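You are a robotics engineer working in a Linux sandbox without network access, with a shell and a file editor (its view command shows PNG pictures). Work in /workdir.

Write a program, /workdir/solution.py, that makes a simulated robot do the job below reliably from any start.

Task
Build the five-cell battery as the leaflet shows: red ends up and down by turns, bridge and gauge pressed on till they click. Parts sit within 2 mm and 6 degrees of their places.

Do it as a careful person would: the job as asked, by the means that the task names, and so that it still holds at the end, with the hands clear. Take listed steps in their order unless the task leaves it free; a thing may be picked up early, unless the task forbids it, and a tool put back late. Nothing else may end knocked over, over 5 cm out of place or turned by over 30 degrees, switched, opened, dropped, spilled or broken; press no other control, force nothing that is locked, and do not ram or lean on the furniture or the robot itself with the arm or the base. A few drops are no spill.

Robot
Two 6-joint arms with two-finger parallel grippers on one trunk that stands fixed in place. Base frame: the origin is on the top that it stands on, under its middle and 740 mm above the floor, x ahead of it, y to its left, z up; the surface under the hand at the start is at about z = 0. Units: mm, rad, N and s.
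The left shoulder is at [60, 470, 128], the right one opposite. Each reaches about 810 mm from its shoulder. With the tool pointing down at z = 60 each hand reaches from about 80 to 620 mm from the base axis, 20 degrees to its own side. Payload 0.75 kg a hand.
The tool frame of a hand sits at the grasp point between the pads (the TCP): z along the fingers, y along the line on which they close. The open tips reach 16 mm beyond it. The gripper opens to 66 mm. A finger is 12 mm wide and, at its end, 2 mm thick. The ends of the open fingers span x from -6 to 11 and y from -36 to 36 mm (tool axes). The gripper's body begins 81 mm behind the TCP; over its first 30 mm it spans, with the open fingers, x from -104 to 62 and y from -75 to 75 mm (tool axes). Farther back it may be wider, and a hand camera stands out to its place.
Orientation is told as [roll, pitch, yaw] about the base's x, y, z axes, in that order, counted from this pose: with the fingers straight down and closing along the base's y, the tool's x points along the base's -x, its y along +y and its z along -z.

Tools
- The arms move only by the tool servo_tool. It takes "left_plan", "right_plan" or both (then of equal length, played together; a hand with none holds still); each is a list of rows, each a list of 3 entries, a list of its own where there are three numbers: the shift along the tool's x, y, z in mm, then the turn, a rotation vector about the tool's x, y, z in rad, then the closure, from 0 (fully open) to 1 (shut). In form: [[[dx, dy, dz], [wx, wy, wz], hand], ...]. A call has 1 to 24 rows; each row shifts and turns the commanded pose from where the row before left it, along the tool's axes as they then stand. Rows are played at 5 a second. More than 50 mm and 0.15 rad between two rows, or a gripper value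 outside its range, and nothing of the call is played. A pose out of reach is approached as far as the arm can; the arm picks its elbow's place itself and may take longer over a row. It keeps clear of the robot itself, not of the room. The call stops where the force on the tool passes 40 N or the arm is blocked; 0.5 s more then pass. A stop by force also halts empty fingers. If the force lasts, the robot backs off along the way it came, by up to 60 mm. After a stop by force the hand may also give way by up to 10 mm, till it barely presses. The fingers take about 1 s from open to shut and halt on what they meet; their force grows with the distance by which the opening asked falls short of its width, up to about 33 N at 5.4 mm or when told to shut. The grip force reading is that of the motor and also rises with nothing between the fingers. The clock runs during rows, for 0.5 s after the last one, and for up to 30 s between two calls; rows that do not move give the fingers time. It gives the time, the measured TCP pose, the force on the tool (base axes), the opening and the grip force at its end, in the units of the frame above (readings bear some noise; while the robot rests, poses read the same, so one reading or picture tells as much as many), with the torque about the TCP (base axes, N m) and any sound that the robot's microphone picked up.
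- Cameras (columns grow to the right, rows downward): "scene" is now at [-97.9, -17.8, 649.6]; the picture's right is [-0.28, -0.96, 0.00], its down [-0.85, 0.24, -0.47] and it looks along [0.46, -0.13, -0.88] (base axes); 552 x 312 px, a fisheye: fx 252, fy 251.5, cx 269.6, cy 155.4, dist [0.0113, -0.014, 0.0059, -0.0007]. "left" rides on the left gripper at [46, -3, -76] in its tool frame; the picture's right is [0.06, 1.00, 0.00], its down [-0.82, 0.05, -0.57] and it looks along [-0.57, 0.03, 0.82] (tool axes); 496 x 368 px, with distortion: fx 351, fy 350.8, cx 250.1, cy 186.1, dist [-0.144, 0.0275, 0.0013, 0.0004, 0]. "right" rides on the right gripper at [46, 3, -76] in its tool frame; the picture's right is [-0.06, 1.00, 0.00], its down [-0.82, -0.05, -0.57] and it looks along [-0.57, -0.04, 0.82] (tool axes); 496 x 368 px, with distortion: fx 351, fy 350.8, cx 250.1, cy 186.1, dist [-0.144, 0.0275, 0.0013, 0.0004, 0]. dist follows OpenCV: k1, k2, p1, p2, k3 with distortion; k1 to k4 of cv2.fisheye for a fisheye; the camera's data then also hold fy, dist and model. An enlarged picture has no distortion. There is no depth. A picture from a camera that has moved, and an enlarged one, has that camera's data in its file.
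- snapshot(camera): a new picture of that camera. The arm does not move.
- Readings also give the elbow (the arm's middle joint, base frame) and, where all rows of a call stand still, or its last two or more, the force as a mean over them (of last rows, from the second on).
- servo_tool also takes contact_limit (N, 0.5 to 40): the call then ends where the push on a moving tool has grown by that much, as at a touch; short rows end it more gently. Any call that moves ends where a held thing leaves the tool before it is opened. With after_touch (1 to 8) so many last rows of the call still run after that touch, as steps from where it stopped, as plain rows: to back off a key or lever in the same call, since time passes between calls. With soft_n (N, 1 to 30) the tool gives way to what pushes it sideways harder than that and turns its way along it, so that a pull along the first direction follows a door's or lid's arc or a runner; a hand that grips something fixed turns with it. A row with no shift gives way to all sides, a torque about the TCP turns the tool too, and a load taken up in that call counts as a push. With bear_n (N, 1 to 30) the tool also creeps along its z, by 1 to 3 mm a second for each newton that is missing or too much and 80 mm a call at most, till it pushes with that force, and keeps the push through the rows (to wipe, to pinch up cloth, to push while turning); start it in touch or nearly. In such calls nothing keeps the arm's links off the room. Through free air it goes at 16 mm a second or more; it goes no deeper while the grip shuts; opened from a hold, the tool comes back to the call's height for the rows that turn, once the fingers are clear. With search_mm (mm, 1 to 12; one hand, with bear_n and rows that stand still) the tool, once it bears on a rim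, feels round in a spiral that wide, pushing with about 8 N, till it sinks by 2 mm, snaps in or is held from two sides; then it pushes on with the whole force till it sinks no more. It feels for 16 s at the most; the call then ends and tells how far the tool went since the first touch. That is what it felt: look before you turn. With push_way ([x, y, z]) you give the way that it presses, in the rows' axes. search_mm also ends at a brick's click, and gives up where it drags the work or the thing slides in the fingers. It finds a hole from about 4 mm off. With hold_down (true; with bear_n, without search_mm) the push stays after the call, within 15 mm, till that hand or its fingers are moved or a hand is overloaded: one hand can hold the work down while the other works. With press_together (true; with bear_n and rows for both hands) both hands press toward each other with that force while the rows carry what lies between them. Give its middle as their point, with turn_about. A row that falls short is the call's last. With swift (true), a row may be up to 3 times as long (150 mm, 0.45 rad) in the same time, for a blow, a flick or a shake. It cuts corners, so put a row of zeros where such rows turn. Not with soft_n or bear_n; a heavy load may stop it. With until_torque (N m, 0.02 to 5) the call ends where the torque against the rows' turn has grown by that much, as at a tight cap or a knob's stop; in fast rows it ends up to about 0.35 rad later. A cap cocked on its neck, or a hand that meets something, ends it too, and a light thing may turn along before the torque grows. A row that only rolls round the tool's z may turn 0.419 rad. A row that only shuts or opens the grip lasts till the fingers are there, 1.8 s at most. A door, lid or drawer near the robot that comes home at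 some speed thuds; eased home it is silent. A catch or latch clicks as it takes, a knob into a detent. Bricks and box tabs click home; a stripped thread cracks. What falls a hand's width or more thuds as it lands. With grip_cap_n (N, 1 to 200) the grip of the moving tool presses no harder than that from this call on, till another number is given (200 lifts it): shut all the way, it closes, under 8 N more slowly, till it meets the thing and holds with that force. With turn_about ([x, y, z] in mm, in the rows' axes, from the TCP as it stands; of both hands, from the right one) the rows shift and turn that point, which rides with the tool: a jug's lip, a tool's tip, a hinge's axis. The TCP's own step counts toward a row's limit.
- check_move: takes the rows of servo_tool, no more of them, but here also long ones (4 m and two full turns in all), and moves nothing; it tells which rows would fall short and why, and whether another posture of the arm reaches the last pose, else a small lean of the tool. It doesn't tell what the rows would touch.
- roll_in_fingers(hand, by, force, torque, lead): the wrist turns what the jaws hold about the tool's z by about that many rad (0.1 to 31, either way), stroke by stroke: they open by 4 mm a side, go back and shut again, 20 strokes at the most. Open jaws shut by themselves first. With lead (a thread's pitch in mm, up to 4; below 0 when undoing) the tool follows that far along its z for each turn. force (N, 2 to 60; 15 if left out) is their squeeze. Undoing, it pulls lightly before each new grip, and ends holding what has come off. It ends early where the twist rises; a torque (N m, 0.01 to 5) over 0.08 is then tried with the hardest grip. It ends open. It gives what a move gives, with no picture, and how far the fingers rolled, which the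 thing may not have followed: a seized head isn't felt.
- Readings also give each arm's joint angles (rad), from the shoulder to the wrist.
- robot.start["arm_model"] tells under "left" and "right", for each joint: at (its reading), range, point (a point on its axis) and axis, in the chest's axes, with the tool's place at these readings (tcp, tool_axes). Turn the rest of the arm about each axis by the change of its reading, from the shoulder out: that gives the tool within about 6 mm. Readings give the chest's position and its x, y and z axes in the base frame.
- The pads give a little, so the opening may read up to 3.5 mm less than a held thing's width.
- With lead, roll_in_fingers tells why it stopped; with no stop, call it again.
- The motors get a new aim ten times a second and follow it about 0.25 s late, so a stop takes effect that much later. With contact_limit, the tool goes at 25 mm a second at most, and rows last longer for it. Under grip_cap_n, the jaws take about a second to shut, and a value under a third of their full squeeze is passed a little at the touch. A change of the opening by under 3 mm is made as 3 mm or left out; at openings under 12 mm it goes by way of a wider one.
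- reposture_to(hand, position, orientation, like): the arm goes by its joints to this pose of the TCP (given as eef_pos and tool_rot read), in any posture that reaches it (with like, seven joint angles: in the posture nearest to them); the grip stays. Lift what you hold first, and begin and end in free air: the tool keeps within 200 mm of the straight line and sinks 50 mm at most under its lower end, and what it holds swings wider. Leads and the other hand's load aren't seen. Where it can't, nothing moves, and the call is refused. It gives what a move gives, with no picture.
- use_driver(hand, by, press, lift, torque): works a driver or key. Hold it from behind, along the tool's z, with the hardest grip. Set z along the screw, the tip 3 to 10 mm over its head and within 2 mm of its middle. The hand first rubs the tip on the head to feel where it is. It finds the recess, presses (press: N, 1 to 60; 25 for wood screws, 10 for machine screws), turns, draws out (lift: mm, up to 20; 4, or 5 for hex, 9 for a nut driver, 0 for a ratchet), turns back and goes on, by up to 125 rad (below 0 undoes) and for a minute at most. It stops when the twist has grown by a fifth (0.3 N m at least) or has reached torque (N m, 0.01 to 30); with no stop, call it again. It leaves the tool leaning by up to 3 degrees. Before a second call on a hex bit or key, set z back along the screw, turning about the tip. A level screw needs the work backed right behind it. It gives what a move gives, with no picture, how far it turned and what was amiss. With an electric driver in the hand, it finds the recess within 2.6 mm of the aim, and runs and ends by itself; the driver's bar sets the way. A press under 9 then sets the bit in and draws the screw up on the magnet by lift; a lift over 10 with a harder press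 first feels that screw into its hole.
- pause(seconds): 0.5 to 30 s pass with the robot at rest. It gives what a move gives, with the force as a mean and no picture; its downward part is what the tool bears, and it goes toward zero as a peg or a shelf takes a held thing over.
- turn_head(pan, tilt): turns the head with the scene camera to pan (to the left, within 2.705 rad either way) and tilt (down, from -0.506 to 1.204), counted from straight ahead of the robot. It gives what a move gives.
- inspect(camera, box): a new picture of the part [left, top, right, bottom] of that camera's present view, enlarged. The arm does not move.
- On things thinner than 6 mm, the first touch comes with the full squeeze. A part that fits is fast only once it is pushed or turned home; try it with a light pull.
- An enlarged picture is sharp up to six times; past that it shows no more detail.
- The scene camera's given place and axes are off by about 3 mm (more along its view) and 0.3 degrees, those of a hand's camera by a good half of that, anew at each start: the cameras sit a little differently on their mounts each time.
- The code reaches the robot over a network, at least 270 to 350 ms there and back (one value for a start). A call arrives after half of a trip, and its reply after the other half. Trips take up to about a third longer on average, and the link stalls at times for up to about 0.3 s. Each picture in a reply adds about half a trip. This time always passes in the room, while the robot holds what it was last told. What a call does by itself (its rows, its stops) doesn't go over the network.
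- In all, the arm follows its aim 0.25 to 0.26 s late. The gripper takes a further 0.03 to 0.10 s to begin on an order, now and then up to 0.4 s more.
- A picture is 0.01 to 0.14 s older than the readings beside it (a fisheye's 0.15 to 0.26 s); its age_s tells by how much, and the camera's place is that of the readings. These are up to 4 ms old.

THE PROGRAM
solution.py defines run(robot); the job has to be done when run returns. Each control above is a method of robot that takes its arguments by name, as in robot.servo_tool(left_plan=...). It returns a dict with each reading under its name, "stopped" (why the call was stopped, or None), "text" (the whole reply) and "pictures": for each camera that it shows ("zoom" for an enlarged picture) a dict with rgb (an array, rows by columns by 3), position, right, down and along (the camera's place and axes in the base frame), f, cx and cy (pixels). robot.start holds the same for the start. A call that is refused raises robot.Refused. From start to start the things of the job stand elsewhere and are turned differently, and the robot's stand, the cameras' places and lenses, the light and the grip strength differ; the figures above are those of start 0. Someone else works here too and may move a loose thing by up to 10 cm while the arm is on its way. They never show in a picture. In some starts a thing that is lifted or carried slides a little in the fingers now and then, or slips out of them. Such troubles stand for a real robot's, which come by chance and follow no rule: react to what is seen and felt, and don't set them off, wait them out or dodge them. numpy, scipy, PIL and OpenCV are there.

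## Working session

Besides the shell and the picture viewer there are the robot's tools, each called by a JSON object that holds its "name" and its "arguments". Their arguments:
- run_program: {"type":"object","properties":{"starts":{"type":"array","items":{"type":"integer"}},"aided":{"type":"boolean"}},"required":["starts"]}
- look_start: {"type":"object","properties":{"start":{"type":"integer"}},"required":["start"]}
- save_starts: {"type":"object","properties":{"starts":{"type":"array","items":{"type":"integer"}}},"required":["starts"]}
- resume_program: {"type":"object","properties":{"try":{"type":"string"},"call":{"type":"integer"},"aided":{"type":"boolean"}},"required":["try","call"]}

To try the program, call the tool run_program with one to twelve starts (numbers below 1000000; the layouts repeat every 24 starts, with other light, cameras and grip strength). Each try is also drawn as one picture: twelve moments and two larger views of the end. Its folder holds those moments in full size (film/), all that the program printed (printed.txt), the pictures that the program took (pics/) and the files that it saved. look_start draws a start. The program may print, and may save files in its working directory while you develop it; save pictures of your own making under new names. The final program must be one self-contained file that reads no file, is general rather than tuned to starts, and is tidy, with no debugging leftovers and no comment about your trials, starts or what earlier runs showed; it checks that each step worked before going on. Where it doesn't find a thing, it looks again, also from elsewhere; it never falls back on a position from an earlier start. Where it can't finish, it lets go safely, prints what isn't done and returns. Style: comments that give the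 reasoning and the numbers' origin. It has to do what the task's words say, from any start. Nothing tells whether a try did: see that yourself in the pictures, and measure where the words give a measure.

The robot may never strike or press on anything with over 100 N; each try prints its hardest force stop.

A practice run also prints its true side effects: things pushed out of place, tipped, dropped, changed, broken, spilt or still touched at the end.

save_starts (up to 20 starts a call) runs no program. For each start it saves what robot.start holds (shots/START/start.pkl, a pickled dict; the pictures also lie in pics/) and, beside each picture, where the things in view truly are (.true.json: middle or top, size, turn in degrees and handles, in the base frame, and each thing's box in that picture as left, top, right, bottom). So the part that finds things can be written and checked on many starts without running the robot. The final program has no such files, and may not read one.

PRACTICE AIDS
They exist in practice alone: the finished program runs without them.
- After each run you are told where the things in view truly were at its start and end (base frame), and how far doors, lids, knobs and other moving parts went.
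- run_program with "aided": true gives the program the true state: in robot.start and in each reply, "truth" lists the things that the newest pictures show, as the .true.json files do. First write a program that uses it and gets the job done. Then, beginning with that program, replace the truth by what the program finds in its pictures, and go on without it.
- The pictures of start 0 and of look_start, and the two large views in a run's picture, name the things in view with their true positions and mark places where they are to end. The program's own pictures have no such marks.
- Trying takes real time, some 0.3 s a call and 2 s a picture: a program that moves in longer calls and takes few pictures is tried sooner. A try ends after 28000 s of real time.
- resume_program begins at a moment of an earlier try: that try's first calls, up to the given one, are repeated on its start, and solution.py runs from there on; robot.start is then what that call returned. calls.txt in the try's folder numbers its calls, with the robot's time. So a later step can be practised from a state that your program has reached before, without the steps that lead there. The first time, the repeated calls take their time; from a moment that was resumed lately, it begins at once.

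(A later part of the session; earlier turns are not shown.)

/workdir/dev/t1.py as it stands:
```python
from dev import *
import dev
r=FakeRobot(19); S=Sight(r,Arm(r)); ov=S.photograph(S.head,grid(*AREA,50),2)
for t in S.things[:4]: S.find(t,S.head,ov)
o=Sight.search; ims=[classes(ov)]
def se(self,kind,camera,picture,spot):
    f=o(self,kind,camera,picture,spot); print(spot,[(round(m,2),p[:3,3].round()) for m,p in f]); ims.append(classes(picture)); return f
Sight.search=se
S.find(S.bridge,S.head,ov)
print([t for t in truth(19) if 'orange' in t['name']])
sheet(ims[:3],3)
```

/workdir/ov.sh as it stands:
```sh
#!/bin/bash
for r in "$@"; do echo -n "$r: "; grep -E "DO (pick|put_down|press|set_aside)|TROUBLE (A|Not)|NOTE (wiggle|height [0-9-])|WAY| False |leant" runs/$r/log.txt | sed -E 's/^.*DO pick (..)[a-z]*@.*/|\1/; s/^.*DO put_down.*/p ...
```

{"name": "run_program", "arguments": {"starts": [19,61,62,63,64,65,66,67,68,69,70,71]}}

```text
start 19: the program ran to its end; ended at 712 s after 448 calls; force stops 0; side effects: none; picture: runs/038_start19/film.png
truly, at the start (base frame, mm): cell holder middle [323.0, -177.0, 39.0], turned 21.0 degrees; green protection card middle [223.0, -366.0, 25.0], turned -91.0 degrees; purple lithium cell middle [262.0, 10.0, 39.0], turned -90.0 degrees; purple lithium cell middle [262.0, 60.0, 39.0], turned -90.0 degrees; purple lithium cell middle [353.0, -43.0, 15.0], turned 107.0 degrees; purple lithium cell middle [318.0, 35.0, 39.0], turned -90.0 degrees; purple lithium cell middle [260.0, -150.0, 9.0], turned -78.0 degrees; orange cell spacer middle [284.0, -407.0, 11.0], turned -91.0 degrees; orange contact bridge middle [364.0, -391.0, 18.0], turned -67.0 degrees; charge gauge module middle [234.0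, -491.0, 15.0], turned 26.0 degrees; cell rack board middle [290.0, 10.0, 11.0], turned -90.0 degrees; blue workshop t-shirt middle [328.0, 307.0, 44.0], its own corners (two of the hem, then the upper outer ends) [[422.0, 316.0, 4.0], [318.0, 288.0, 2.0], [409.0, 436.0, 12.0], [397.0, 248.0, 1.0]], the middle of its top edge [218.0, 340.0, 4.0], 12% lying open; pack parts board middle [289.0, -407.0, 10.0], turned -91.0 degrees; battery leaflet middle [540.0, -215.0, 133.0], turned -88.0 degrees
truly, at the end (base frame, mm): cell holder middle [327.0, -174.0, 39.0], turned 21.0 degrees; green protection card middle [335.0, -195.0, 25.0], turned 21.0 degrees; purple lithium cell middle [280.0, -184.0, 39.0], turned -128.0 degrees; purple lithium cell middle [302.0, -175.0, 39.0], turned -144.0 degrees; purple lithium cell middle [369.0, -149.0, 39.0], turned -171.0 degrees; purple lithium cell middle [347.0, -157.0, 39.0], turned -143.0 degrees; purple lithium cell middle [325.0, -167.0, 39.0], turned -136.0 degrees; orange cell spacer middle [324.0, -166.0, 53.0], turned -159.0 degrees; orange contact bridge middle [324.0, -166.0, 83.0], turned 21.0 degrees; charge gauge module middle [324.0, -166.0, 94.0], turned 21.0 degrees; blue workshop t-shirt middle [328.0, 307.0, 44.0], its own corners (two of the hem, then the upper outer ends) [[422.0, 316.0, 4.0], [318.0, 288.0, 2.0], [409.0, 436.0, 12.0], [397.0, 248.0, 1.0]], the middle of its top edge [218.0, 340.0, 4.0], 12% lying open; pack parts board middle [289.0, -407.0, 10.0], turned -91.0 degrees; battery leaflet middle [540.0, -215.0, 133.0], turned -88.0 degrees; yellow test lead middle [305.0, 739.0, 3.0]; lamp test box middle [485.0, 735.0, 48.0], turned -90.0 degrees; blue test lead middle [230.0, 739.0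, 3.0]
712s The battery is built; bridge and gauge have clicked.

start 61: the program ran to its end; ended at 705 s after 426 calls; force stops 0; side effects: none; picture: runs/038_start61/film.png
truly, at the start (base frame, mm): cell holder middle [292.0, -199.0, 39.0], turned -6.0 degrees; green protection card middle [222.0, -360.0, 25.0], turned -88.0 degrees; purple lithium cell middle [229.0, -6.0, 15.0], turned 5.0 degrees; purple lithium cell middle [261.0, 49.0, 39.0], turned -87.0 degrees; purple lithium cell middle [320.0, -23.0, 39.0], turned -87.0 degrees; purple lithium cell middle [318.0, 27.0, 39.0], turned -87.0 degrees; purple lithium cell middle [244.0, -75.0, 15.0], turned -146.0 degrees; orange cell spacer middle [285.0, -399.0, 11.0], turned -88.0 degrees; orange contact bridge middle [348.0, -397.0, 18.0], turned -88.0 degrees; charge gauge module middle [227.0, -470.0, 15.0], turned -114.0 degrees; pack parts board middle [290.0, -399.0, 10.0], turned -88.0 degrees; blue workshop t-shirt middle [328.0, 307.0, 44.0], its own corners (two of the hem, then the upper outer ends) [[422.0, 316.0, 4.0], [318.0, 288.0, 2.0], [409.0, 436.0, 12.0], [397.0, 248.0, 1.0]], the middle of its top edge [218.0, 340.0, 4.0], 12% lying open; lamp test box middle [485.0, 735.0, 48.0], turned -90.0 degrees; yellow test lead middle [305.0, 739.0, 3.0]; blue test lead middle [230.0, 739.0, 3.0]; battery leaflet middle [546.0, -163.0, 133.0], turned -83.0 degrees
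truly, at the end (base frame, mm): cell holder middle [294.0, -198.0, 39.0], turned -6.0 degrees; green protection card middle [292.0, -221.0, 25.0], turned -6.0 degrees; orange cell spacer middle [294.0, -190.0, 53.0], turned 174.0 degrees; orange contact bridge middle [294.0, -190.0, 83.0], turned -6.0 degrees; charge gauge module middle [294.0, -190.0, 94.0], turned -6.0 degrees; blue workshop t-shirt middle [328.0, 307.0, 44.0], its own corners (two of the hem, then the upper outer ends) [[422.0, 316.0, 4.0], [318.0, 288.0, 2.0], [409.0, 436.0, 12.0], [397.0, 248.0, 1.0]], the middle of its top edge [218.0, 340.0, 4.0], 12% lying open; pack parts board middle [287.0, -399.0, 10.0], turned -88.0 degrees; lamp test box middle [485.0, 735.0, 48.0], turned -90.0 degrees; yellow test lead middle [305.0, 739.0, 3.0]; blue test lead middle [230.0, 739.0, 3.0]; battery leaflet middle [546.0, -163.0, 133.0], turned -83.0 degrees; yellow banana plug middle [325.0, 840.0, 6.0], turned -1.0 degrees
580s A setback: the part has left the fingers.
705s The battery is built; bridge and gauge have clicked.

start 62: the program ran to its end; ended at 734 s after 443 calls; force stops 0; side effects: none; picture: runs/038_start62/film.png
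truly, at the start (base frame, mm): cell holder middle [281.0, -182.0, 39.0], turned 66.0 degrees; green protection card middle [221.0, -351.0, 25.0], turned -86.0 degrees; purple lithium cell middle [295.0, -32.0, 15.0], turned 7.0 degrees; purple lithium cell middle [262.0, 60.0, 39.0], turned -90.0 degrees; purple lithium cell middle [347.0, -100.0, 9.0], turned 88.0 degrees; purple lithium cell middle [318.0, 35.0, 39.0], turned -90.0 degrees; purple lithium cell middle [229.0, -50.0, 15.0], turned 2.0 degrees; orange cell spacer middle [286.0, -387.0, 11.0], turned -86.0 degrees; orange contact bridge middle [349.0, -382.0, 18.0], turned -86.0 degrees; charge gauge module middle [233.0, -474.0, 15.0], turned -29.0 degrees; pack parts board middle [291.0, -386.0, 10.0], turned -86.0 degrees; blue workshop t-shirt middle [328.0, 307.0, 44.0], its own corners (two of the hem, then the upper outer ends) [[422.0, 316.0, 4.0], [318.0, 288.0, 2.0], [409.0, 436.0, 12.0], [397.0, 248.0, 1.0]], the middle of its top edge [218.0, 340.0, 4.0], 12% lying open; lamp test box middle [485.0, 735.0, 48.0], turned -90.0 degrees; yellow test lead middle [305.0, 739.0, 3.0]; blue test lead middle [230.0, 739.0, 3.0]; battery leaflet middle [546.0, -91.0, 133.0], turned -104.0 degrees
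truly, at the end (base frame, mm): cell holder middle [283.0, -182.0, 39.0], turned 66.0 degrees; green protection card middle [304.0, -191.0, 25.0], turned 66.0 degrees; orange cell spacer middle [276.0, -178.0, 53.0], turned -114.0 degrees; orange contact bridge middle [276.0, -178.0, 83.0], turned 66.0 degrees; charge gauge module middle [276.0, -178.0, 94.0], turned 66.0 degrees; blue workshop t-shirt middle [328.0, 307.0, 44.0], its own corners (two of the hem, then the upper outer ends) [[422.0, 316.0, 4.0], [318.0, 288.0, 2.0], [409.0, 436.0, 12.0], [397.0, 248.0, 1.0]], the middle of its top edge [218.0, 340.0, 4.0], 12% lying open; pack parts board middle [289.0, -386.0, 10.0], turned -86.0 degrees; lamp test box middle [485.0, 735.0, 48.0], turned -90.0 degrees; yellow test lead middle [305.0, 739.0, 3.0]; blue test lead middle [230.0, 739.0, 3.0]; yellow banana plug middle [325.0, 840.0, 6.0], turned -1.0 degrees
734s The battery is built; bridge and gauge have clicked.

start 63: the program ran to its end; ended at 881 s after 522 calls; force stops 0; side effects: none; picture: runs/038_start63/film.png
truly, at the start (base frame, mm): cell holder middle [305.0, -185.0, 39.0], turned -46.0 degrees; green protection card middle [228.0, -357.0, 25.0], turned -87.0 degrees; purple lithium cell middle [262.0, 10.0, 39.0], turned -90.0 degrees; purple lithium cell middle [262.0, 60.0, 39.0], turned -90.0 degrees; purple lithium cell middle [314.0, -105.0, 9.0], turned 132.0 degrees; purple lithium cell middle [318.0, 35.0, 39.0], turned -90.0 degrees; purple lithium cell middle [153.0, -4.0, 9.0], turned 153.0 degrees; orange cell spacer middle [291.0, -394.0, 11.0], turned -87.0 degrees; orange contact bridge middle [354.0, -391.0, 18.0], turned -87.0 degrees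; charge gauge module middle [229.0, -411.0, 15.0], turned -1.0 degrees; blue workshop t-shirt middle [328.0, 307.0, 44.0], its own corners (two of the hem, then the upper outer ends) [[422.0, 316.0, 4.0], [318.0, 288.0, 2.0], [409.0, 436.0, 12.0], [397.0, 248.0, 1.0]], the middle of its top edge [218.0, 340.0, 4.0], 12% lying open; lamp test box middle [485.0, 735.0, 48.0], turned -90.0 degrees; pack parts board middle [296.0, -393.0, 10.0], turned -87.0 degrees; yellow test lead middle [305.0, 739.0, 3.0]; battery leaflet middle [543.0, -265.0, 133.0], turned -102.0 degrees; blue test lead middle [230.0, 739.0, 3.0]
truly, at the end (base frame, mm): cell holder middle [304.0, -186.0, 39.0], turned -45.0 degrees; green protection card middle [288.0, -202.0, 25.0], turned -45.0 degrees; orange cell spacer middle [309.0, -180.0, 53.0], turned -45.0 degrees; orange contact bridge middle [309.0, -180.0, 83.0], turned -45.0 degrees; charge gauge module middle [309.0, -180.0, 94.0], turned -45.0 degrees; blue workshop t-shirt middle [328.0, 307.0, 44.0], its own corners (two of the hem, then the upper outer ends) [[422.0, 316.0, 4.0], [318.0, 288.0, 2.0], [409.0, 436.0, 12.0], [397.0, 248.0, 1.0]], the middle of its top edge [218.0, 340.0, 4.0], 12% lying open; pack parts board middle [294.0, -394.0, 10.0], turned -87.0 degrees; lamp test box middle [485.0, 735.0, 48.0], turned -90.0 degrees; yellow test lead middle [305.0, 739.0, 3.0]; battery leaflet middle [543.0, -265.0, 133.0], turned -102.0 degrees; blue test lead middle [230.0, 739.0, 3.0]; yellow banana plug middle [325.0, 840.0, 6.0], turned -1.0 degrees; yellow banana plug middle [285.0, 840.0, 6.0], turned -2.0 degrees; blue banana plug middle [250.0, 840.0, 6.0], turned -176.0 degrees
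686s A setback: the part has left the fingers.
754s A setback: the gauge has to be gripped in another way.
881s The battery is built; bridge and gauge have clicked.

start 64: the program ran to its end; ended at 826 s after 531 calls; force stops 0; side effects: none; picture: runs/038_start64/film.png
truly, at the start (base frame, mm): cell holder middle [321.0, -201.0, 39.0], turned 148.0 degrees; green protection card middle [224.0, -365.0, 25.0], turned -86.0 degrees; purple lithium cell middle [231.0, 0.0, 15.0], turned -2.0 degrees; purple lithium cell middle [262.0, 60.0, 39.0], turned -90.0 degrees; purple lithium cell middle [327.0, -46.0, 15.0], turned 84.0 degrees; purple lithium cell middle [318.0, 35.0, 39.0], turned -90.0 degrees; purple lithium cell middle [262.0, -40.0, 39.0], turned -90.0 degrees; orange cell spacer middle [288.0, -400.0, 11.0], turned -86.0 degrees; orange contact bridge middle [351.0, -396.0, 18.0], turned -86.0 degrees; charge gauge module middle [212.0, -443.0, 15.0], turned -121.0 degrees; cell rack board middle [290.0, 10.0, 11.0], turned -90.0 degrees; pack parts board middle [293.0, -400.0, 10.0], turned -86.0 degrees; blue workshop t-shirt middle [328.0, 308.0, 44.0], its own corners (two of the hem, then the upper outer ends) [[422.0, 316.0, 4.0], [318.0, 288.0, 2.0], [408.0, 436.0, 12.0], [397.0, 248.0, 1.0]], the middle of its top edge [217.0, 340.0, 4.0], 12% lying open; battery leaflet middle [538.0, -225.0, 133.0], turned -92.0 degrees
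truly, at the end (base frame, mm): cell holder middle [323.0, -198.0, 39.0], turned 147.0 degrees; green protection card middle [335.0, -179.0, 25.0], turned 147.0 degrees; purple lithium cell middle [339.0, -218.0, 39.0], turned -64.0 degrees; purple lithium cell middle [319.0, -205.0, 39.0], turned 121.0 degrees; purple lithium cell middle [299.0, -192.0, 39.0], turned -63.0 degrees; purple lithium cell middle [359.0, -231.0, 39.0], turned 162.0 degrees; orange cell spacer middle [319.0, -205.0, 53.0], turned 147.0 degrees; orange contact bridge middle [319.0, -205.0, 83.0], turned 147.0 degrees; charge gauge module middle [319.0, -205.0, 94.0], turned -33.0 degrees; blue workshop t-shirt middle [328.0, 308.0, 44.0], its own corners (two of the hem, then the upper outer ends) [[422.0, 316.0, 4.0], [318.0, 288.0, 2.0], [408.0, 436.0, 12.0], [397.0, 248.0, 1.0]], the middle of its top edge [217.0, 340.0, 4.0], 12% lying open; pack parts board middle [292.0, -400.0, 10.0], turned -86.0 degrees; battery leaflet middle [538.0, -225.0, 133.0], turned -92.0 degrees; yellow test lead middle [305.0, 739.0, 3.0]; lamp test box middle [485.0, 735.0, 48.0], turned -90.0 degrees; blue test lead middle [230.0, 739.0, 3.0]
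826s The battery is built; bridge and gauge have clicked.

start 65: the program ran to its end; ended at 685 s after 400 calls; force stops 0; side effects: none; picture: runs/038_start65/film.png
truly, at the start (base frame, mm): cell holder middle [292.0, -214.0, 39.0], turned -20.0 degrees; green protection card middle [220.0, -366.0, 25.0], turned -84.0 degrees; purple lithium cell middle [136.0, 25.0, 9.0], turned -8.0 degrees; purple lithium cell middle [262.0, 60.0, 39.0], turned -90.0 degrees; purple lithium cell middle [307.0, -52.0, 15.0], turned 41.0 degrees; purple lithium cell middle [318.0, 35.0, 39.0], turned -90.0 degrees; purple lithium cell middle [262.0, -40.0, 39.0], turned -90.0 degrees; orange cell spacer middle [286.0, -399.0, 11.0], turned -84.0 degrees; orange contact bridge middle [368.0, -422.0, 18.0], turned -81.0 degrees; charge gauge module middle [220.0, -520.0, 9.0], turned 173.0 degrees; blue workshop t-shirt middle [328.0, 307.0, 44.0], its own corners (two of the hem, then the upper outer ends) [[422.0, 316.0, 4.0], [318.0, 288.0, 2.0], [409.0, 436.0, 12.0], [397.0, 248.0, 1.0]], the middle of its top edge [218.0, 340.0, 4.0], 12% lying open; lamp test box middle [485.0, 735.0, 48.0], turned -90.0 degrees; yellow test lead middle [305.0, 739.0, 3.0]; pack parts board middle [291.0, -399.0, 10.0], turned -84.0 degrees; battery leaflet middle [542.0, -199.0, 133.0], turned -99.0 degrees; blue test lead middle [230.0, 739.0, 3.0]
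truly, at the end (base frame, mm): cell holder middle [291.0, -215.0, 39.0], turned -20.0 degrees; green protection card middle [283.0, -236.0, 25.0], turned -20.0 degrees; purple lithium cell middle [339.0, -224.0, 39.0], turned 172.0 degrees; orange cell spacer middle [294.0, -207.0, 53.0], turned 160.0 degrees; orange contact bridge middle [294.0, -207.0, 83.0], turned -20.0 degrees; charge gauge module middle [294.0, -207.0, 94.0], turned 160.0 degrees; blue workshop t-shirt middle [328.0, 307.0, 44.0], its own corners (two of the hem, then the upper outer ends) [[422.0, 316.0, 4.0], [318.0, 288.0, 2.0], [409.0, 436.0, 12.0], [397.0, 248.0, 1.0]], the middle of its top edge [218.0, 340.0, 4.0], 12% lying open; pack parts board middle [287.0, -399.0, 10.0], turned -84.0 degrees; lamp test box middle [485.0, 735.0, 48.0], turned -90.0 degrees; yellow test lead middle [305.0, 739.0, 3.0]; blue test lead middle [230.0, 739.0, 3.0]; battery leaflet middle [542.0, -199.0, 133.0], turned -99.0 degrees; yellow banana plug middle [325.0, 840.0, 6.0], turned -1.0 degrees; yellow banana plug middle [285.0, 840.0, 6.0], turned -2.0 degrees; blue banana plug middle [250.0, 840.0, 6.0], turned -176.0 degrees
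684s The battery is built; bridge and gauge have clicked.

start 66: the program ran to its end; ended at 775 s after 509 calls; force stops 0; side effects: none; picture: runs/038_start66/film.png
truly, at the start (base frame, mm): cell holder middle [271.0, -164.0, 39.0], turned -11.0 degrees; green protection card middle [233.0, -365.0, 25.0], turned -90.0 degrees; purple lithium cell middle [265.0, 4.0, 39.0], turned -91.0 degrees; purple lithium cell middle [267.0, 54.0, 39.0], turned -91.0 degrees; purple lithium cell middle [339.0, -57.0, 15.0], turned 73.0 degrees; purple lithium cell middle [322.0, 28.0, 39.0], turned -91.0 degrees; purple lithium cell middle [289.0, -62.0, 15.0], turned 178.0 degrees; orange cell spacer middle [295.0, -405.0, 11.0], turned -90.0 degrees; orange contact bridge middle [358.0, -405.0, 18.0], turned -90.0 degrees; charge gauge module middle [243.0, -509.0, 13.0], turned 139.0 degrees; blue workshop t-shirt middle [328.0, 308.0, 44.0], its own corners (two of the hem, then the upper outer ends) [[422.0, 316.0, 4.0], [318.0, 288.0, 2.0], [408.0, 436.0, 12.0], [397.0, 248.0, 1.0]], the middle of its top edge [217.0, 340.0, 4.0], 12% lying open; battery leaflet middle [530.0, -284.0, 133.0], turned -90.0 degrees; lamp test box middle [485.0, 735.0, 48.0], turned -90.0 degrees; pack parts board middle [300.0, -405.0, 10.0], turned -90.0 degrees; yellow test lead middle [305.0, 739.0, 3.0]; blue test lead middle [230.0, 739.0, 3.0]
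truly, at the end (base frame, mm): cell holder middle [273.0, -162.0, 39.0], turned -10.0 degrees; green protection card middle [269.0, -184.0, 25.0], turned -10.0 degrees; orange contact bridge middle [274.0, -154.0, 83.0], turned -10.0 degrees; charge gauge module middle [274.0, -154.0, 94.0], turned 171.0 degrees; blue workshop t-shirt middle [328.0, 308.0, 44.0], its own corners (two of the hem, then the upper outer ends) [[422.0, 316.0, 4.0], [318.0, 288.0, 2.0], [408.0, 436.0, 12.0], [397.0, 248.0, 1.0]], the middle of its top edge [217.0, 340.0, 4.0], 12% lying open; pack parts board middle [298.0, -405.0, 10.0], turned -90.0 degrees; lamp test box middle [485.0, 735.0, 48.0], turned -90.0 degrees; battery leaflet middle [530.0, -284.0, 133.0], turned -90.0 degrees; yellow test lead middle [305.0, 739.0, 3.0]; blue test lead middle [230.0, 739.0, 3.0]; yellow banana plug middle [325.0, 840.0, 6.0], turned -1.0 degrees; yellow banana plug middle [285.0, 840.0, 6.0], turned -2.0 degrees; blue banana plug middle [250.0, 840.0, 6.0], turned -176.0 degrees
700s A setback: the gauge has to be gripped in another way.
775s The battery is built; bridge and gauge have clicked.

start 67: the program ran to its end; ended at 722 s after 450 calls; force stops 0; side effects: none; picture: runs/038_start67/film.png
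truly, at the start (base frame, mm): cell holder middle [323.0, -177.0, 39.0], turned 21.0 degrees; green protection card middle [223.0, -365.0, 25.0], turned -91.0 degrees; purple lithium cell middle [262.0, 10.0, 39.0], turned -90.0 degrees; purple lithium cell middle [262.0, 60.0, 39.0], turned -90.0 degrees; purple lithium cell middle [353.0, -43.0, 15.0], turned 107.0 degrees; purple lithium cell middle [318.0, 35.0, 39.0], turned -90.0 degrees; purple lithium cell middle [260.0, -150.0, 9.0], turned -78.0 degrees; orange cell spacer middle [284.0, -407.0, 11.0], turned -91.0 degrees; orange contact bridge middle [364.0, -391.0, 18.0], turned -67.0 degrees; charge gauge module middle [234.0, -491.0, 15.0], turned 26.0 degrees; cell rack board middle [290.0, 10.0, 11.0], turned -90.0 degrees; pack parts board middle [289.0, -407.0, 10.0], turned -91.0 degrees; battery leaflet middle [540.0, -215.0, 133.0], turned -88.0 degrees; blue workshop t-shirt middle [328.0, 308.0, 44.0], its own corners (two of the hem, then the upper outer ends) [[422.0, 316.0, 4.0], [318.0, 288.0, 2.0], [408.0, 436.0, 12.0], [397.0, 248.0, 1.0]], the middle of its top edge [217.0, 340.0, 4.0], 12% lying open
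truly, at the end (base frame, mm): cell holder middle [324.0, -175.0, 39.0], turned 22.0 degrees; green protection card middle [332.0, -197.0, 25.0], turned 22.0 degrees; purple lithium cell middle [276.0, -186.0, 39.0], turned -127.0 degrees; purple lithium cell middle [343.0, -159.0, 39.0], turned -143.0 degrees; purple lithium cell middle [365.0, -150.0, 39.0], turned -161.0 degrees; purple lithium cell middle [299.0, -177.0, 39.0], turned -143.0 degrees; purple lithium cell middle [321.0, -168.0, 39.0], turned -132.0 degrees; orange cell spacer middle [321.0, -168.0, 53.0], turned -158.0 degrees; orange contact bridge middle [321.0, -168.0, 83.0], turned 22.0 degrees; charge gauge module middle [321.0, -168.0, 94.0], turned 22.0 degrees; blue workshop t-shirt middle [328.0, 308.0, 44.0], its own corners (two of the hem, then the upper outer ends) [[422.0, 316.0, 4.0], [318.0, 288.0, 2.0], [408.0, 436.0, 12.0], [397.0, 248.0, 1.0]], the middle of its top edge [217.0, 340.0, 4.0], 12% lying open; pack parts board middle [287.0, -407.0, 10.0], turned -91.0 degrees; battery leaflet middle [540.0, -215.0, 133.0], turned -88.0 degrees; yellow test lead middle [305.0, 739.0, 3.0]; lamp test box middle [485.0, 735.0, 48.0], turned -90.0 degrees; blue test lead middle [230.0, 739.0, 3.0]
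722s The battery is built; bridge and gauge have clicked.

start 68: the program ran to its end; ended at 800 s after 531 calls; force stops 0; side effects: none; picture: runs/038_start68/film.png
truly, at the start (base frame, mm): cell holder middle [296.0, -195.0, 39.0], turned 7.0 degrees; green protection card middle [233.0, -365.0, 25.0], turned -90.0 degrees; purple lithium cell middle [165.0, 64.0, 9.0], turned 157.0 degrees; purple lithium cell middle [279.0, 61.0, 39.0], turned -100.0 degrees; purple lithium cell middle [320.0, -23.0, 39.0], turned -100.0 degrees; purple lithium cell middle [329.0, 27.0, 39.0], turned -100.0 degrees; purple lithium cell middle [261.0, -37.0, 39.0], turned -100.0 degrees; orange cell spacer middle [295.0, -405.0, 11.0], turned -90.0 degrees; orange contact bridge middle [358.0, -405.0, 18.0], turned -90.0 degrees; charge gauge module middle [252.0, -504.0, 14.0], turned -53.0 degrees; blue workshop t-shirt middle [328.0, 308.0, 44.0], its own corners (two of the hem, then the upper outer ends) [[422.0, 316.0, 4.0], [318.0, 288.0, 2.0], [408.0, 436.0, 12.0], [397.0, 248.0, 1.0]], the middle of its top edge [217.0, 340.0, 4.0], 12% lying open; pack parts board middle [300.0, -405.0, 10.0], turned -90.0 degrees; battery leaflet middle [516.0, -204.0, 133.0], turned -89.0 degrees; lamp test box middle [485.0, 735.0, 48.0], turned -90.0 degrees; cell rack board middle [297.0, 7.0, 11.0], turned -100.0 degrees
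truly, at the end (base frame, mm): cell holder middle [238.0, -128.0, 39.0], turned 4.0 degrees; green protection card middle [239.0, -150.0, 25.0], turned 4.0 degrees; orange cell spacer middle [238.0, -120.0, 53.0], turned -176.0 degrees; orange contact bridge middle [237.0, -120.0, 83.0], turned 4.0 degrees; charge gauge module middle [237.0, -120.0, 94.0], turned -176.0 degrees; blue workshop t-shirt middle [328.0, 308.0, 44.0], its own corners (two of the hem, then the upper outer ends) [[422.0, 316.0, 4.0], [318.0, 288.0, 2.0], [408.0, 436.0, 12.0], [397.0, 248.0, 1.0]], the middle of its top edge [217.0, 340.0, 4.0], 12% lying open; pack parts board middle [300.0, -405.0, 10.0], turned -90.0 degrees; lamp test box middle [485.0, 735.0, 48.0], turned -90.0 degrees; yellow test lead middle [305.0, 739.0, 3.0]; blue test lead middle [230.0, 739.0, 3.0]; battery leaflet middle [516.0, -204.0, 133.0], turned -89.0 degrees; yellow banana plug middle [325.0, 840.0, 6.0], turned -1.0 degrees; yellow banana plug middle [285.0, 840.0, 6.0], turned -2.0 degrees; blue banana plug middle [250.0, 840.0, 6.0], turned -176.0 degrees
76s A setback: the holder is not where it was.
657s A setback: the part has left the fingers.
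680s A setback: the gauge is not where it was.
799s The battery is built; bridge and gauge have clicked.

start 69: the program ran to its end; ended at 641 s after 434 calls; force stops 0; side effects: none; picture: runs/038_start69/film.png
truly, at the start (base frame, mm): cell holder middle [320.0, -189.0, 39.0], turned -97.0 degrees; green protection card middle [220.0, -356.0, 25.0], turned -88.0 degrees; purple lithium cell middle [272.0, 0.0, 39.0], turned -92.0 degrees; purple lithium cell middle [274.0, 50.0, 39.0], turned -92.0 degrees; purple lithium cell middle [327.0, -27.0, 39.0], turned -92.0 degrees; purple lithium cell middle [329.0, 23.0, 39.0], turned -92.0 degrees; purple lithium cell middle [294.0, -75.0, 15.0], turned 106.0 degrees; orange cell spacer middle [284.0, -394.0, 11.0], turned -88.0 degrees; orange contact bridge middle [346.0, -391.0, 18.0], turned -88.0 degrees; charge gauge module middle [221.0, -465.0, 15.0], turned 154.0 degrees; blue workshop t-shirt middle [328.0, 308.0, 44.0], its own corners (two of the hem, then the upper outer ends) [[422.0, 316.0, 4.0], [318.0, 288.0, 2.0], [408.0, 436.0, 12.0], [397.0, 248.0, 1.0]], the middle of its top edge [217.0, 340.0, 4.0], 12% lying open; pack parts board middle [289.0, -393.0, 10.0], turned -88.0 degrees; lamp test box middle [485.0, 735.0, 48.0], turned -90.0 degrees; yellow test lead middle [305.0, 739.0, 3.0]; battery leaflet middle [544.0, -208.0, 133.0], turned -79.0 degrees; blue test lead middle [230.0, 739.0, 3.0]
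truly, at the end (base frame, mm): cell holder middle [324.0, -189.0, 39.0], turned -97.0 degrees; green protection card middle [301.0, -186.0, 25.0], turned -97.0 degrees; orange cell spacer middle [332.0, -190.0, 53.0], turned -97.0 degrees; orange contact bridge middle [332.0, -190.0, 83.0], turned -97.0 degrees; charge gauge module middle [332.0, -190.0, 94.0], turned -97.0 degrees; blue workshop t-shirt middle [328.0, 308.0, 44.0], its own corners (two of the hem, then the upper outer ends) [[422.0, 316.0, 4.0], [318.0, 288.0, 2.0], [408.0, 436.0, 12.0], [397.0, 248.0, 1.0]], the middle of its top edge [217.0, 340.0, 4.0], 12% lying open; pack parts board middle [289.0, -393.0, 10.0], turned -88.0 degrees; lamp test box middle [485.0, 735.0, 48.0], turned -90.0 degrees; yellow test lead middle [305.0, 739.0, 3.0]; blue test lead middle [230.0, 739.0, 3.0]; battery leaflet middle [544.0, -208.0, 133.0], turned -79.0 degrees; yellow banana plug middle [325.0, 840.0, 6.0], turned -1.0 degrees; yellow banana plug middle [285.0, 840.0, 6.0], turned -2.0 degrees; blue banana plug middle [250.0, 840.0, 6.0], turned -176.0 degrees
641s The battery is built; bridge and gauge have clicked.

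start 70: the program ran to its end; ended at 623 s after 390 calls; force stops 0; side effects: none; picture: runs/038_start70/film.png
truly, at the start (base frame, mm): cell holder middle [267.0, -221.0, 39.0], turned -175.0 degrees; purple lithium cell middle [294.0, -12.0, 39.0], turned 67.0 degrees; purple lithium cell middle [262.0, 60.0, 39.0], turned -90.0 degrees; purple lithium cell middle [301.0, -89.0, 13.0], turned -168.0 degrees; purple lithium cell middle [318.0, 35.0, 39.0], turned -90.0 degrees; purple lithium cell middle [262.0, -40.0, 39.0], turned -90.0 degrees; orange cell spacer middle [291.0, -425.0, 11.0], turned -62.0 degrees; orange contact bridge middle [347.0, -396.0, 18.0], turned -62.0 degrees; charge gauge module middle [241.0, -499.0, 15.0], turned 84.0 degrees; pack parts board middle [296.0, -423.0, 10.0], turned -62.0 degrees; blue workshop t-shirt middle [328.0, 308.0, 44.0], its own corners (two of the hem, then the upper outer ends) [[422.0, 316.0, 4.0], [318.0, 288.0, 2.0], [408.0, 436.0, 12.0], [397.0, 248.0, 1.0]], the middle of its top edge [217.0, 340.0, 4.0], 12% lying open; battery leaflet middle [535.0, -272.0, 133.0], turned -89.0 degrees; lamp test box middle [485.0, 735.0, 48.0], turned -90.0 degrees
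truly, at the end (base frame, mm): cell holder middle [270.0, -220.0, 39.0], turned -175.0 degrees; green protection card middle [268.0, -197.0, 25.0], turned -175.0 degrees; orange cell spacer middle [271.0, -228.0, 53.0], turned 5.0 degrees; orange contact bridge middle [271.0, -228.0, 83.0], turned -175.0 degrees; charge gauge module middle [271.0, -228.0, 94.0], turned -175.0 degrees; pack parts board middle [297.0, -422.0, 10.0], turned -62.0 degrees; blue workshop t-shirt middle [328.0, 308.0, 44.0], its own corners (two of the hem, then the upper outer ends) [[422.0, 316.0, 4.0], [318.0, 288.0, 2.0], [408.0, 436.0, 12.0], [397.0, 248.0, 1.0]], the middle of its top edge [217.0, 340.0, 4.0], 12% lying open; battery leaflet middle [535.0, -272.0, 133.0], turned -89.0 degrees; lamp test box middle [485.0, 735.0, 48.0], turned -90.0 degrees; yellow test lead middle [305.0, 739.0, 3.0]; blue test lead middle [230.0, 739.0, 3.0]
623s The battery is built; bridge and gauge have clicked.

start 71: the program ran to its end; ended at 655 s after 404 calls; force stops 0; side effects: none; picture: runs/038_start71/film.png
truly, at the start (base frame, mm): cell holder middle [303.0, -166.0, 39.0], turned -12.0 degrees; green protection card middle [226.0, -348.0, 25.0], turned -97.0 degrees; purple lithium cell middle [149.0, 40.0, 9.0], turned 171.0 degrees; purple lithium cell middle [262.0, 60.0, 39.0], turned -90.0 degrees; purple lithium cell middle [318.0, -15.0, 39.0], turned -90.0 degrees; purple lithium cell middle [318.0, 35.0, 39.0], turned -90.0 degrees; purple lithium cell middle [262.0, -40.0, 39.0], turned -90.0 degrees; orange cell spacer middle [283.0, -396.0, 11.0], turned -97.0 degrees; orange contact bridge middle [371.0, -468.0, 16.0], turned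 -101.0 degrees; charge gauge module middle [214.0, -481.0, 15.0], turned -113.0 degrees; cell rack board middle [290.0, 10.0, 11.0], turned -90.0 degrees; pack parts board middle [288.0, -397.0, 10.0], turned -97.0 degrees; blue workshop t-shirt middle [328.0, 307.0, 44.0], its own corners (two of the hem, then the upper outer ends) [[422.0, 316.0, 4.0], [318.0, 288.0, 2.0], [409.0, 436.0, 12.0], [397.0, 248.0, 1.0]], the middle of its top edge [218.0, 340.0, 4.0], 12% lying open; battery leaflet middle [544.0, -219.0, 133.0], turned -92.0 degrees
truly, at the end (base frame, mm): cell holder middle [307.0, -166.0, 39.0], turned -11.0 degrees; green protection card middle [302.0, -188.0, 25.0], turned -11.0 degrees; purple lithium cell middle [285.0, -154.0, 39.0], turned -176.0 degrees; purple lithium cell middle [308.0, -159.0, 39.0], turned -101.0 degrees; purple lithium cell middle [331.0, -163.0, 39.0], turned -177.0 degrees; purple lithium cell middle [261.0, -149.0, 39.0], turned -176.0 degrees; orange contact bridge middle [308.0, -158.0, 83.0], turned -11.0 degrees; charge gauge module middle [308.0, -158.0, 94.0], turned -11.0 degrees; blue workshop t-shirt middle [328.0, 307.0, 44.0], its own corners (two of the hem, then the upper outer ends) [[422.0, 316.0, 4.0], [318.0, 288.0, 2.0], [409.0, 436.0, 12.0], [397.0, 248.0, 1.0]], the middle of its top edge [218.0, 340.0, 4.0], 12% lying open; pack parts board middle [286.0, -397.0, 10.0], turned -97.0 degrees; battery leaflet middle [544.0, -219.0, 133.0], turned -92.0 degrees; yellow test lead middle [305.0, 739.0, 3.0]; lamp test box middle [485.0, 735.0, 48.0], turned -90.0 degrees; blue test lead middle [230.0, 739.0, 3.0]
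655s The battery is built; bridge and gauge have clicked.
```

```bash
cd /workdir; ./ov.sh $(cd runs; ls -d 038*); for r in 61 63 68; do echo "== $r"; grep -n -B14 -A3 "left the fingers" runs/038_start$r/log.txt | cut -c1-210; done
```

```text
038_start19: |ca 0.4 |ce pd |ce 0.3 |ce -0.3 |ce pd |ce -0.8 |ce 0.5 |ce 0.2 |sp 0.0 |br 0.7 |ga 1.8 
038_start61: |ca 0.3 |ce 1.1 |ce -0.4 |ce pd |ce -0.5 |ce 1.7 |ce 0.7 |sp 0.4 |br 580s : the part has left the fingers. 590s #165 head bridge False m0.36 |br 0.2 |ga 0.7 
038_start62: |ca -0.6 |ce pd |ce -0.7 |ce -0.6 |ce pd |ce -0.0 |ce 0.6 |ce 0.2 |sp 0.4 |br 0.2 |ga 1.1 
038_start63: |ca 0.1 |ce pd |ce -1.1 |ce 0.9 |ce pd 329s WAY tried 18 gaps [25 25 25 25 25 25 25 25 25 25 25 25 25 25 25] |ce -1.0 |ce -0.3 |ce 0.2 |sp 0.5 |br 2.1 |ga 686s : the part has left the fingers. 694s #177 head gauge False m0.54 |ga pd |ga 754s : the gauge has to be gripped in another way. |ga pd |ga 1.1 
038_start64: |ca 0.3 |ce 0.3 |ce pd |ce 1.3 |ce pd |ce -1.0 |ce 0.8 |ce 0.7 |sp -0.2 |br 2.2 |ga 4.4 4.2 2.2 
038_start65: |ca -0.0 |ce 0.0 |ce -0.9 |ce pd |ce -0.6 |ce 0.8 |ce 0.3 |sp -0.4 |br 0.3 |ga pd |ga -0.5 
038_start66: |ca 0.1 |ce 1.5 |ce pd |ce -0.5 |ce pd |ce -0.1 |ce 2.9 |ce 0.7 |sp -0.3 |br 0.4 |ga 700s : the gauge has to be gripped in another way. |ga 3.6 
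038_start67: |ca -1.0 |ce pd |ce -0.0 |ce -0.3 |ce pd |ce -0.3 |ce -0.2 |ce 0.0 |sp 0.4 |br 0.0 |ga 1.3 
038_start68: |ca 76s #21 head holder False m0.00 76s #23 hand holder False m0.00 76s : the holder is not where it was. 86s #28 head holder False m0.08 2.5 |ce -0.1 |ce 0.0 |ce pd |ce -1.8 |ce 0.0 |ce 0.5 |sp 0.5 |br 1.6 |ga 657s : the part has left the fingers. 665s #189 head gauge False m0.20 |ga 680s #191 hand gauge False m0.81 680s : the gauge is not where it was. |ga pd |ga 1.7 
038_start69: |ca 1.6 |ce 0.6 |ce 0.3 |ce pd |ce 0.0 |ce 0.5 |ce 1.1 |sp 1.0 |br 0.5 |ga 1.2 
038_start70: |ca 0.4 |ce -0.9 |ce 0.1 |ce -0.3 |ce 0.1 |ce 0.4 |sp -0.2 |br 0.5 |ga 1.4 
038_start71: |ca 2.3 |ce 0.5 |ce 0.2 |ce pd |ce -1.0 |ce 0.3 |ce 0.4 |sp -0.2 542s #143 head cell False m0.44 |br 0.5 |ga 1.9 
== 61
443-562s c334   #150 hand cell True m0.72 q0.91 n3 moved [-0.9 -0.1 -1.8] [-0.2  0.   0. ] sig [0.4 0.3 0.7]
444-562s c334   #151 hand spacer True m0.97 q0.96 n1 moved [-0.1 -0.   1. ] [-0.4 -0.5  0.1] sig [0.9 0.6 1.4]
445-562s c334 NOTE seat error [ 0.33 -0.38  0.66  0.01  0.01 -0.  ]
446-562s c334 STATE c334 after call 334
447-562s c334 offsets deg [-1.35 -0.18 -0.03  3.12  3.14  4.84] mount [-1.7   0.58  0.13]
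448-562s c334 DO carry_out the bridge
449-562s c334 DO pick bridge@[ 338. -394.   13.] up[ 0.   -0.01  1.  ] cost 4.4 skew 0 w32 at [ 0.  0. -4.] dir [ 0.  0. -1.]
450-571s c335     follow n15 at [ 350. -395.   72.] err [1.2 1.3 2.9] dq [ 2 -6 -4  1  1  0] F [4.4, 1.0, -1.1] w 44.40
451-571s c336   #152 hand bridge True m0.83 q0.69 n1 moved [ 1.5 -1.7  0.8] [-0.4 -0.6 -1.5] sig [2.8 2.9 1.3]
452-574s c337     follow n5 at [ 347. -397.   41.] err [ 0.  -0.4 -0.9] dq [-4  3  1  4 -2 -3] F [0.8, 0.7, 2.0] w 44.40
453-574s c338   #153 hand bridge True m0.98 q0.98 n1 moved [-0.4 -0.3  0.8] [0.3 0.  0.6] sig [0.8 0.6 1.2]
454-577s c339     follow n5 at [ 346. -397.   25.] err [ 0.1 -0.9  0.3] dq [ 0  0 -1 -7  2  6] F [0.9, -0.5, 2.4] w 44.40
455-580s c341 TEXT servo_tool ['stopped in row 5 (right hand): the held thing left the tool; the commanded pose is now the measured one']
456-580s c341     follow n4 at [ 347. -397.   59.] err [ 1.   0.6 -0.1] dq [ -2  -2   3   5 -11  -3] F [0.2, 0.4, -1.9] w 0.00
457:580s c341 TROUBLE A setback: the part has left the fingers.
458-580s c341 STATE c341 after call 341
459-580s c341 DO withdraw
460-583s c343     follow n4 at [ 348. -397.   91.] err [-0.2  0.9  1.7] dq [ 1 -9  4  4 -6  2] F [0.7, 0.5, -1.8] w 5.90
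== 63
517-662s c402 offsets deg [ 0.53  0.04 -0.14 -2.36  1.52 -3.84] mount [-1.01  0.79 -2.17]
518-662s c402 DO carry_out the gauge
519-662s c411 DO pick gauge@[ 225. -415.   15.] up[ 0.03 -0.01  1.  ] cost 4.8 skew 0 w34 at [ 0.  0. -0.] dir [ 0.  0. -1.]
520-671s c412     follow n9 at [ 229. -405.   77.] err [-0.6  1.1  2.1] dq [  1 -18   5   6  -2  -5] F [2.7, 1.0, 0.6] w 50.50
521-671s c413   #171 hand gauge True m0.91 q0.88 n2 moved [-2.9  2.3 -1.3] [-5.  -1.4  1. ] sig [2.9 2.8 1.4]
522-674s c414     follow n5 at [ 224. -401.   45.] err [-0.7  0.5 -2. ] dq [ 8 12 -1 -4 -1 10] F [0.1, -0.8, 2.1] w 50.50
523-674s c415   #172 hand gauge True m0.95 q0.91 n1 moved [-0.1  0.6 -0.5] [ 2.4 -0.3 -0.1] sig [0.6 0.6 1.2]
524-676s c416     follow n3 at [ 225. -402.   49.] err [0.9 0.5 1.7] dq [-4 -5 -4  4  4 -1] F [2.7, 2.2, 0.0] w 50.50
525-677s c417     follow n2 at [ 224. -402.   47.] err [-0.6  0.3 -0.8] dq [ 4  2  2 -1 -2  2] F [1.5, -0.8, 2.4] w 50.50
526-679s c418     follow n5 at [ 225. -404.   30.] err [ 0.1 -0.8  0.1] dq [-6  0  0  2  2 -3] F [-0.8, -0.4, 2.7] w 50.50
527-683s c420     follow n4 at [ 227. -403.   65.] err [2.3 0.5 1. ] dq [-1  0 -4 -1 -4 -2] F [0.9, 1.0, -2.8] w 32.90
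528-683s c420 DO insert the gauge @[ 306. -181.   94.] up[-0. -0.  1.]
529-686s c421 TEXT servo_tool ['stopped in row 8 (right hand): the held thing left the tool; the commanded pose is now the measured one']
530-686s c421     follow n9 at [ 307. -212.  133.] err [  0.5 -38.3  -9. ] dq [ -63  -77  128  -16  -46 -163] F [1.3, -0.5, 0.3] w 0.00
531:686s c421 TROUBLE A setback: the part has left the fingers.
532-686s c421 STATE c421 after call 421
533-686s c421 DO withdraw
534-690s c423     follow n4 at [ 308. -213.  160.] err [ 1.  -1.1 -3.4] dq [ -3   1  10  -3 -13  -5] F [0.5, 0.1, -1.8] w 6.00
== 68
533-635s c407 DO carry_out the gauge
534-635s c411 DO pick gauge@[ 255. -507.   14.] up[-0.   -0.3   0.96] cost 6.1 skew 0 w17.8 at [-1.  0.  1.] dir [-0.34  0.   -0.94]
535-642s c412     follow n14 at [ 249. -499.   82.] err [2.6 3.2 3.7] dq [  0 -20   3  25  -7 -12] F [3.0, -0.7, -0.9] w 33.40
536-642s c413   #183 hand gauge True m0.96 q0.98 n2 moved [ 0.   2.3 -0.9] [ 0.2 -1.8 -0.5] sig [3.3 3.1 2. ]
537-644s c414     follow n5 at [ 251. -505.   50.] err [-0.1  0.2 -2. ] dq [ 3 12 -1 -2 -3  4] F [-0.3, 0.3, 2.0] w 33.40
538-644s c415   #184 hand gauge True m0.96 q0.98 n1 moved [-0.8 -0.3 -0.9] [-0.1  0.   0.1] sig [1.1 0.4 1.3]
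539-646s c416     follow n2 at [ 251. -506.   53.] err [ 0.  -1.4  1.5] dq [-7 -7 -1  0  3 -6] F [1.4, 0.2, -2.4] w 33.40
540-648s c417     follow n2 at [ 252. -505.   51.] err [ 0.7  0.3 -0.7] dq [ 3  6 -1  1 -4  0] F [-1.1, -0.8, 1.6] w 33.40
541-650s c418     follow n5 at [ 254. -504.   32.] err [-0.2  1.7 -1.3] dq [ 4  7  1  6 -1 -2] F [-0.4, -1.6, 2.6] w 33.40
542-651s c419     follow n2 at [ 253. -506.   35.] err [-1.   0.1  1.6] dq [  2 -11   0  -8   8  14] F [1.3, 0.7, -2.9] w 33.40
543-655s c421     follow n4 at [ 253. -504.   72.] err [-0.7 -0.1  0.6] dq [ 1 -2 -2 -4  6 12] F [0.9, -0.5, -2.4] w 16.70
544-655s c421 DO insert the gauge @[ 238. -122.   94.] up[ 0. -0.  1.]
545-657s c422 TEXT servo_tool ['stopped in row 5 (right hand): the held thing left the tool; the commanded pose is now the measured one']
546-657s c422     follow n14 at [ 312. -409.  103.] err [  81.7 -280.9  -42.5] dq [-1018  -350   505   297  -184  -446] F [-2.0, -0.1, -0.7] w 0.00
547:657s c422 TROUBLE A setback: the part has left the fingers.
548-657s c422 STATE c422 after call 422
549-657s c422 DO withdraw
550-660s c424     follow n4 at [ 307. -410.  134.] err [-0.8 -2.   0.9] dq [ 0  0 -4 -9 12  7] F [1.1, 0.1, -2.3] w 5.90
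```

```bash
cd /workdir; cat tmp/t1.py; cat dev/st.py; grep -n -A40 "686s c421 TROUBLE" runs/038_start63/log.txt | grep -E "DO|TROUBLE|gauge" | cut -c1-200
```

```text
import sys; sys.path.insert(0,'/workdir/dev')
from st import *
import re
for s,k in ((13,6),(14,5),(17,8),(21,7)):
    p=sorted(glob.glob(f'/workdir/runs/037_start{s}/state_c*.pkl'),key=lambda f:int(re.search(r'_c(\d+)',f).group(1)))[-2]
    job=state(p); stage=STEPS[k]; job.reluctance=lambda t:0
    part=[t for t in job.sight.known(*job.built()) if t.kind is stage.kind][0]; print(p,part.kind.name); print(part.pose[:3].round(2))
    for sb in (0,2,3,4,6):
        job.setbacks=sb; m=job.plan(part,stage)
        print(sb,round(m.cost,1),m.grip and (apply(m.grip.pose,(2.5,0,16)).round(),m.grip.pose[:3,2].round(2),m.grip.width),m.final)
from dev import *
import dev,pickle
class Loader(pickle.Unpickler):
    def persistent_load(s,p): return None if p=="robot" else KINDS[p[1]] if p[0]=="kind" else getattr(dev,p[1])
    def find_class(s,m,n):
        return getattr(dev,n) if hasattr(dev,n) and not m.startswith('numpy') else super().find_class(m,n)
def state(path): return Loader(open(path,'rb')).load()[1]
531:686s c421 TROUBLE A setback: the part has left the fingers.
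533-686s c421 DO withdraw
537-694s c425 DO take_stock
542-694s c430   #177 head gauge False m0.54 q0.73 n4 moved [-16.3  -6.1  21.6] [1.  0.4 0.4] sig [1.3 1.2 1.5]
543-694s c432   #178 head gauge True m0.92 q0.91 n1 moved [ 9.1 13.8 -5.6] [-2.2  1.2  2.6] sig [20.   4.4 20. ]
546-694s c432 DO carry_out the gauge
547-694s c433 DO pick gauge@[ 296. -281.   10.] up[ 0.84  0.54 -0.05] cost 16.1 skew 0 w17.4 at [ 1. -2. -0.] dir [ 0.42 -0.91 -0.  ]
549-709s c435   #179 hand gauge True m0.83 q0.92 n10 moved [-0.4  7.   0.5] [ 4.  -0.1 -0.5] sig [3.3 1.9 3.3]
551-712s c437   #180 hand gauge True m0.80 q0.90 n38 moved [-0.6  1.2 -0.4] [ 6.7 -0.  -0. ] sig [3.2 1.6 0.4]
556-722s c443 DO put_down @[ 140. -210.    9.] up[-0.87  0.5   0.  ]
558-732s c445   #181 head gauge True m0.81 q0.91 n1 moved [ 0.5 13.8  7.1] [-3.3  0.1  0. ] sig [4.  2.8 2.2]
559-732s c446   #182 hand gauge True m0.80 q0.72 n2 moved [-0.4  2.4 -0.4] [0.9 0.4 0.2] sig [1.8 2.5 0.9]
565-742s c451 DO release
568-746s c455   #183 hand gauge True m0.81 q0.80 n1 moved [-0.2  1.6 -0.2] [-1.8 -0.7  0.9] sig [3.6 1.5 3.1]
569-746s c455 DO pick gauge@[ 140. -211.    9.] up[-0.86  0.51  0.02] cost 11.3 skew 0 w34 at [-0. -2.  2.] dir [-0.   -0.77 -0.64]
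571-754s c457   #184 hand gauge True m0.93 q0.87 n1 moved [-0.7  1.3  1.3] [ 0.5 -1.3  2.4] sig [4.2 1.8 3. ]
```

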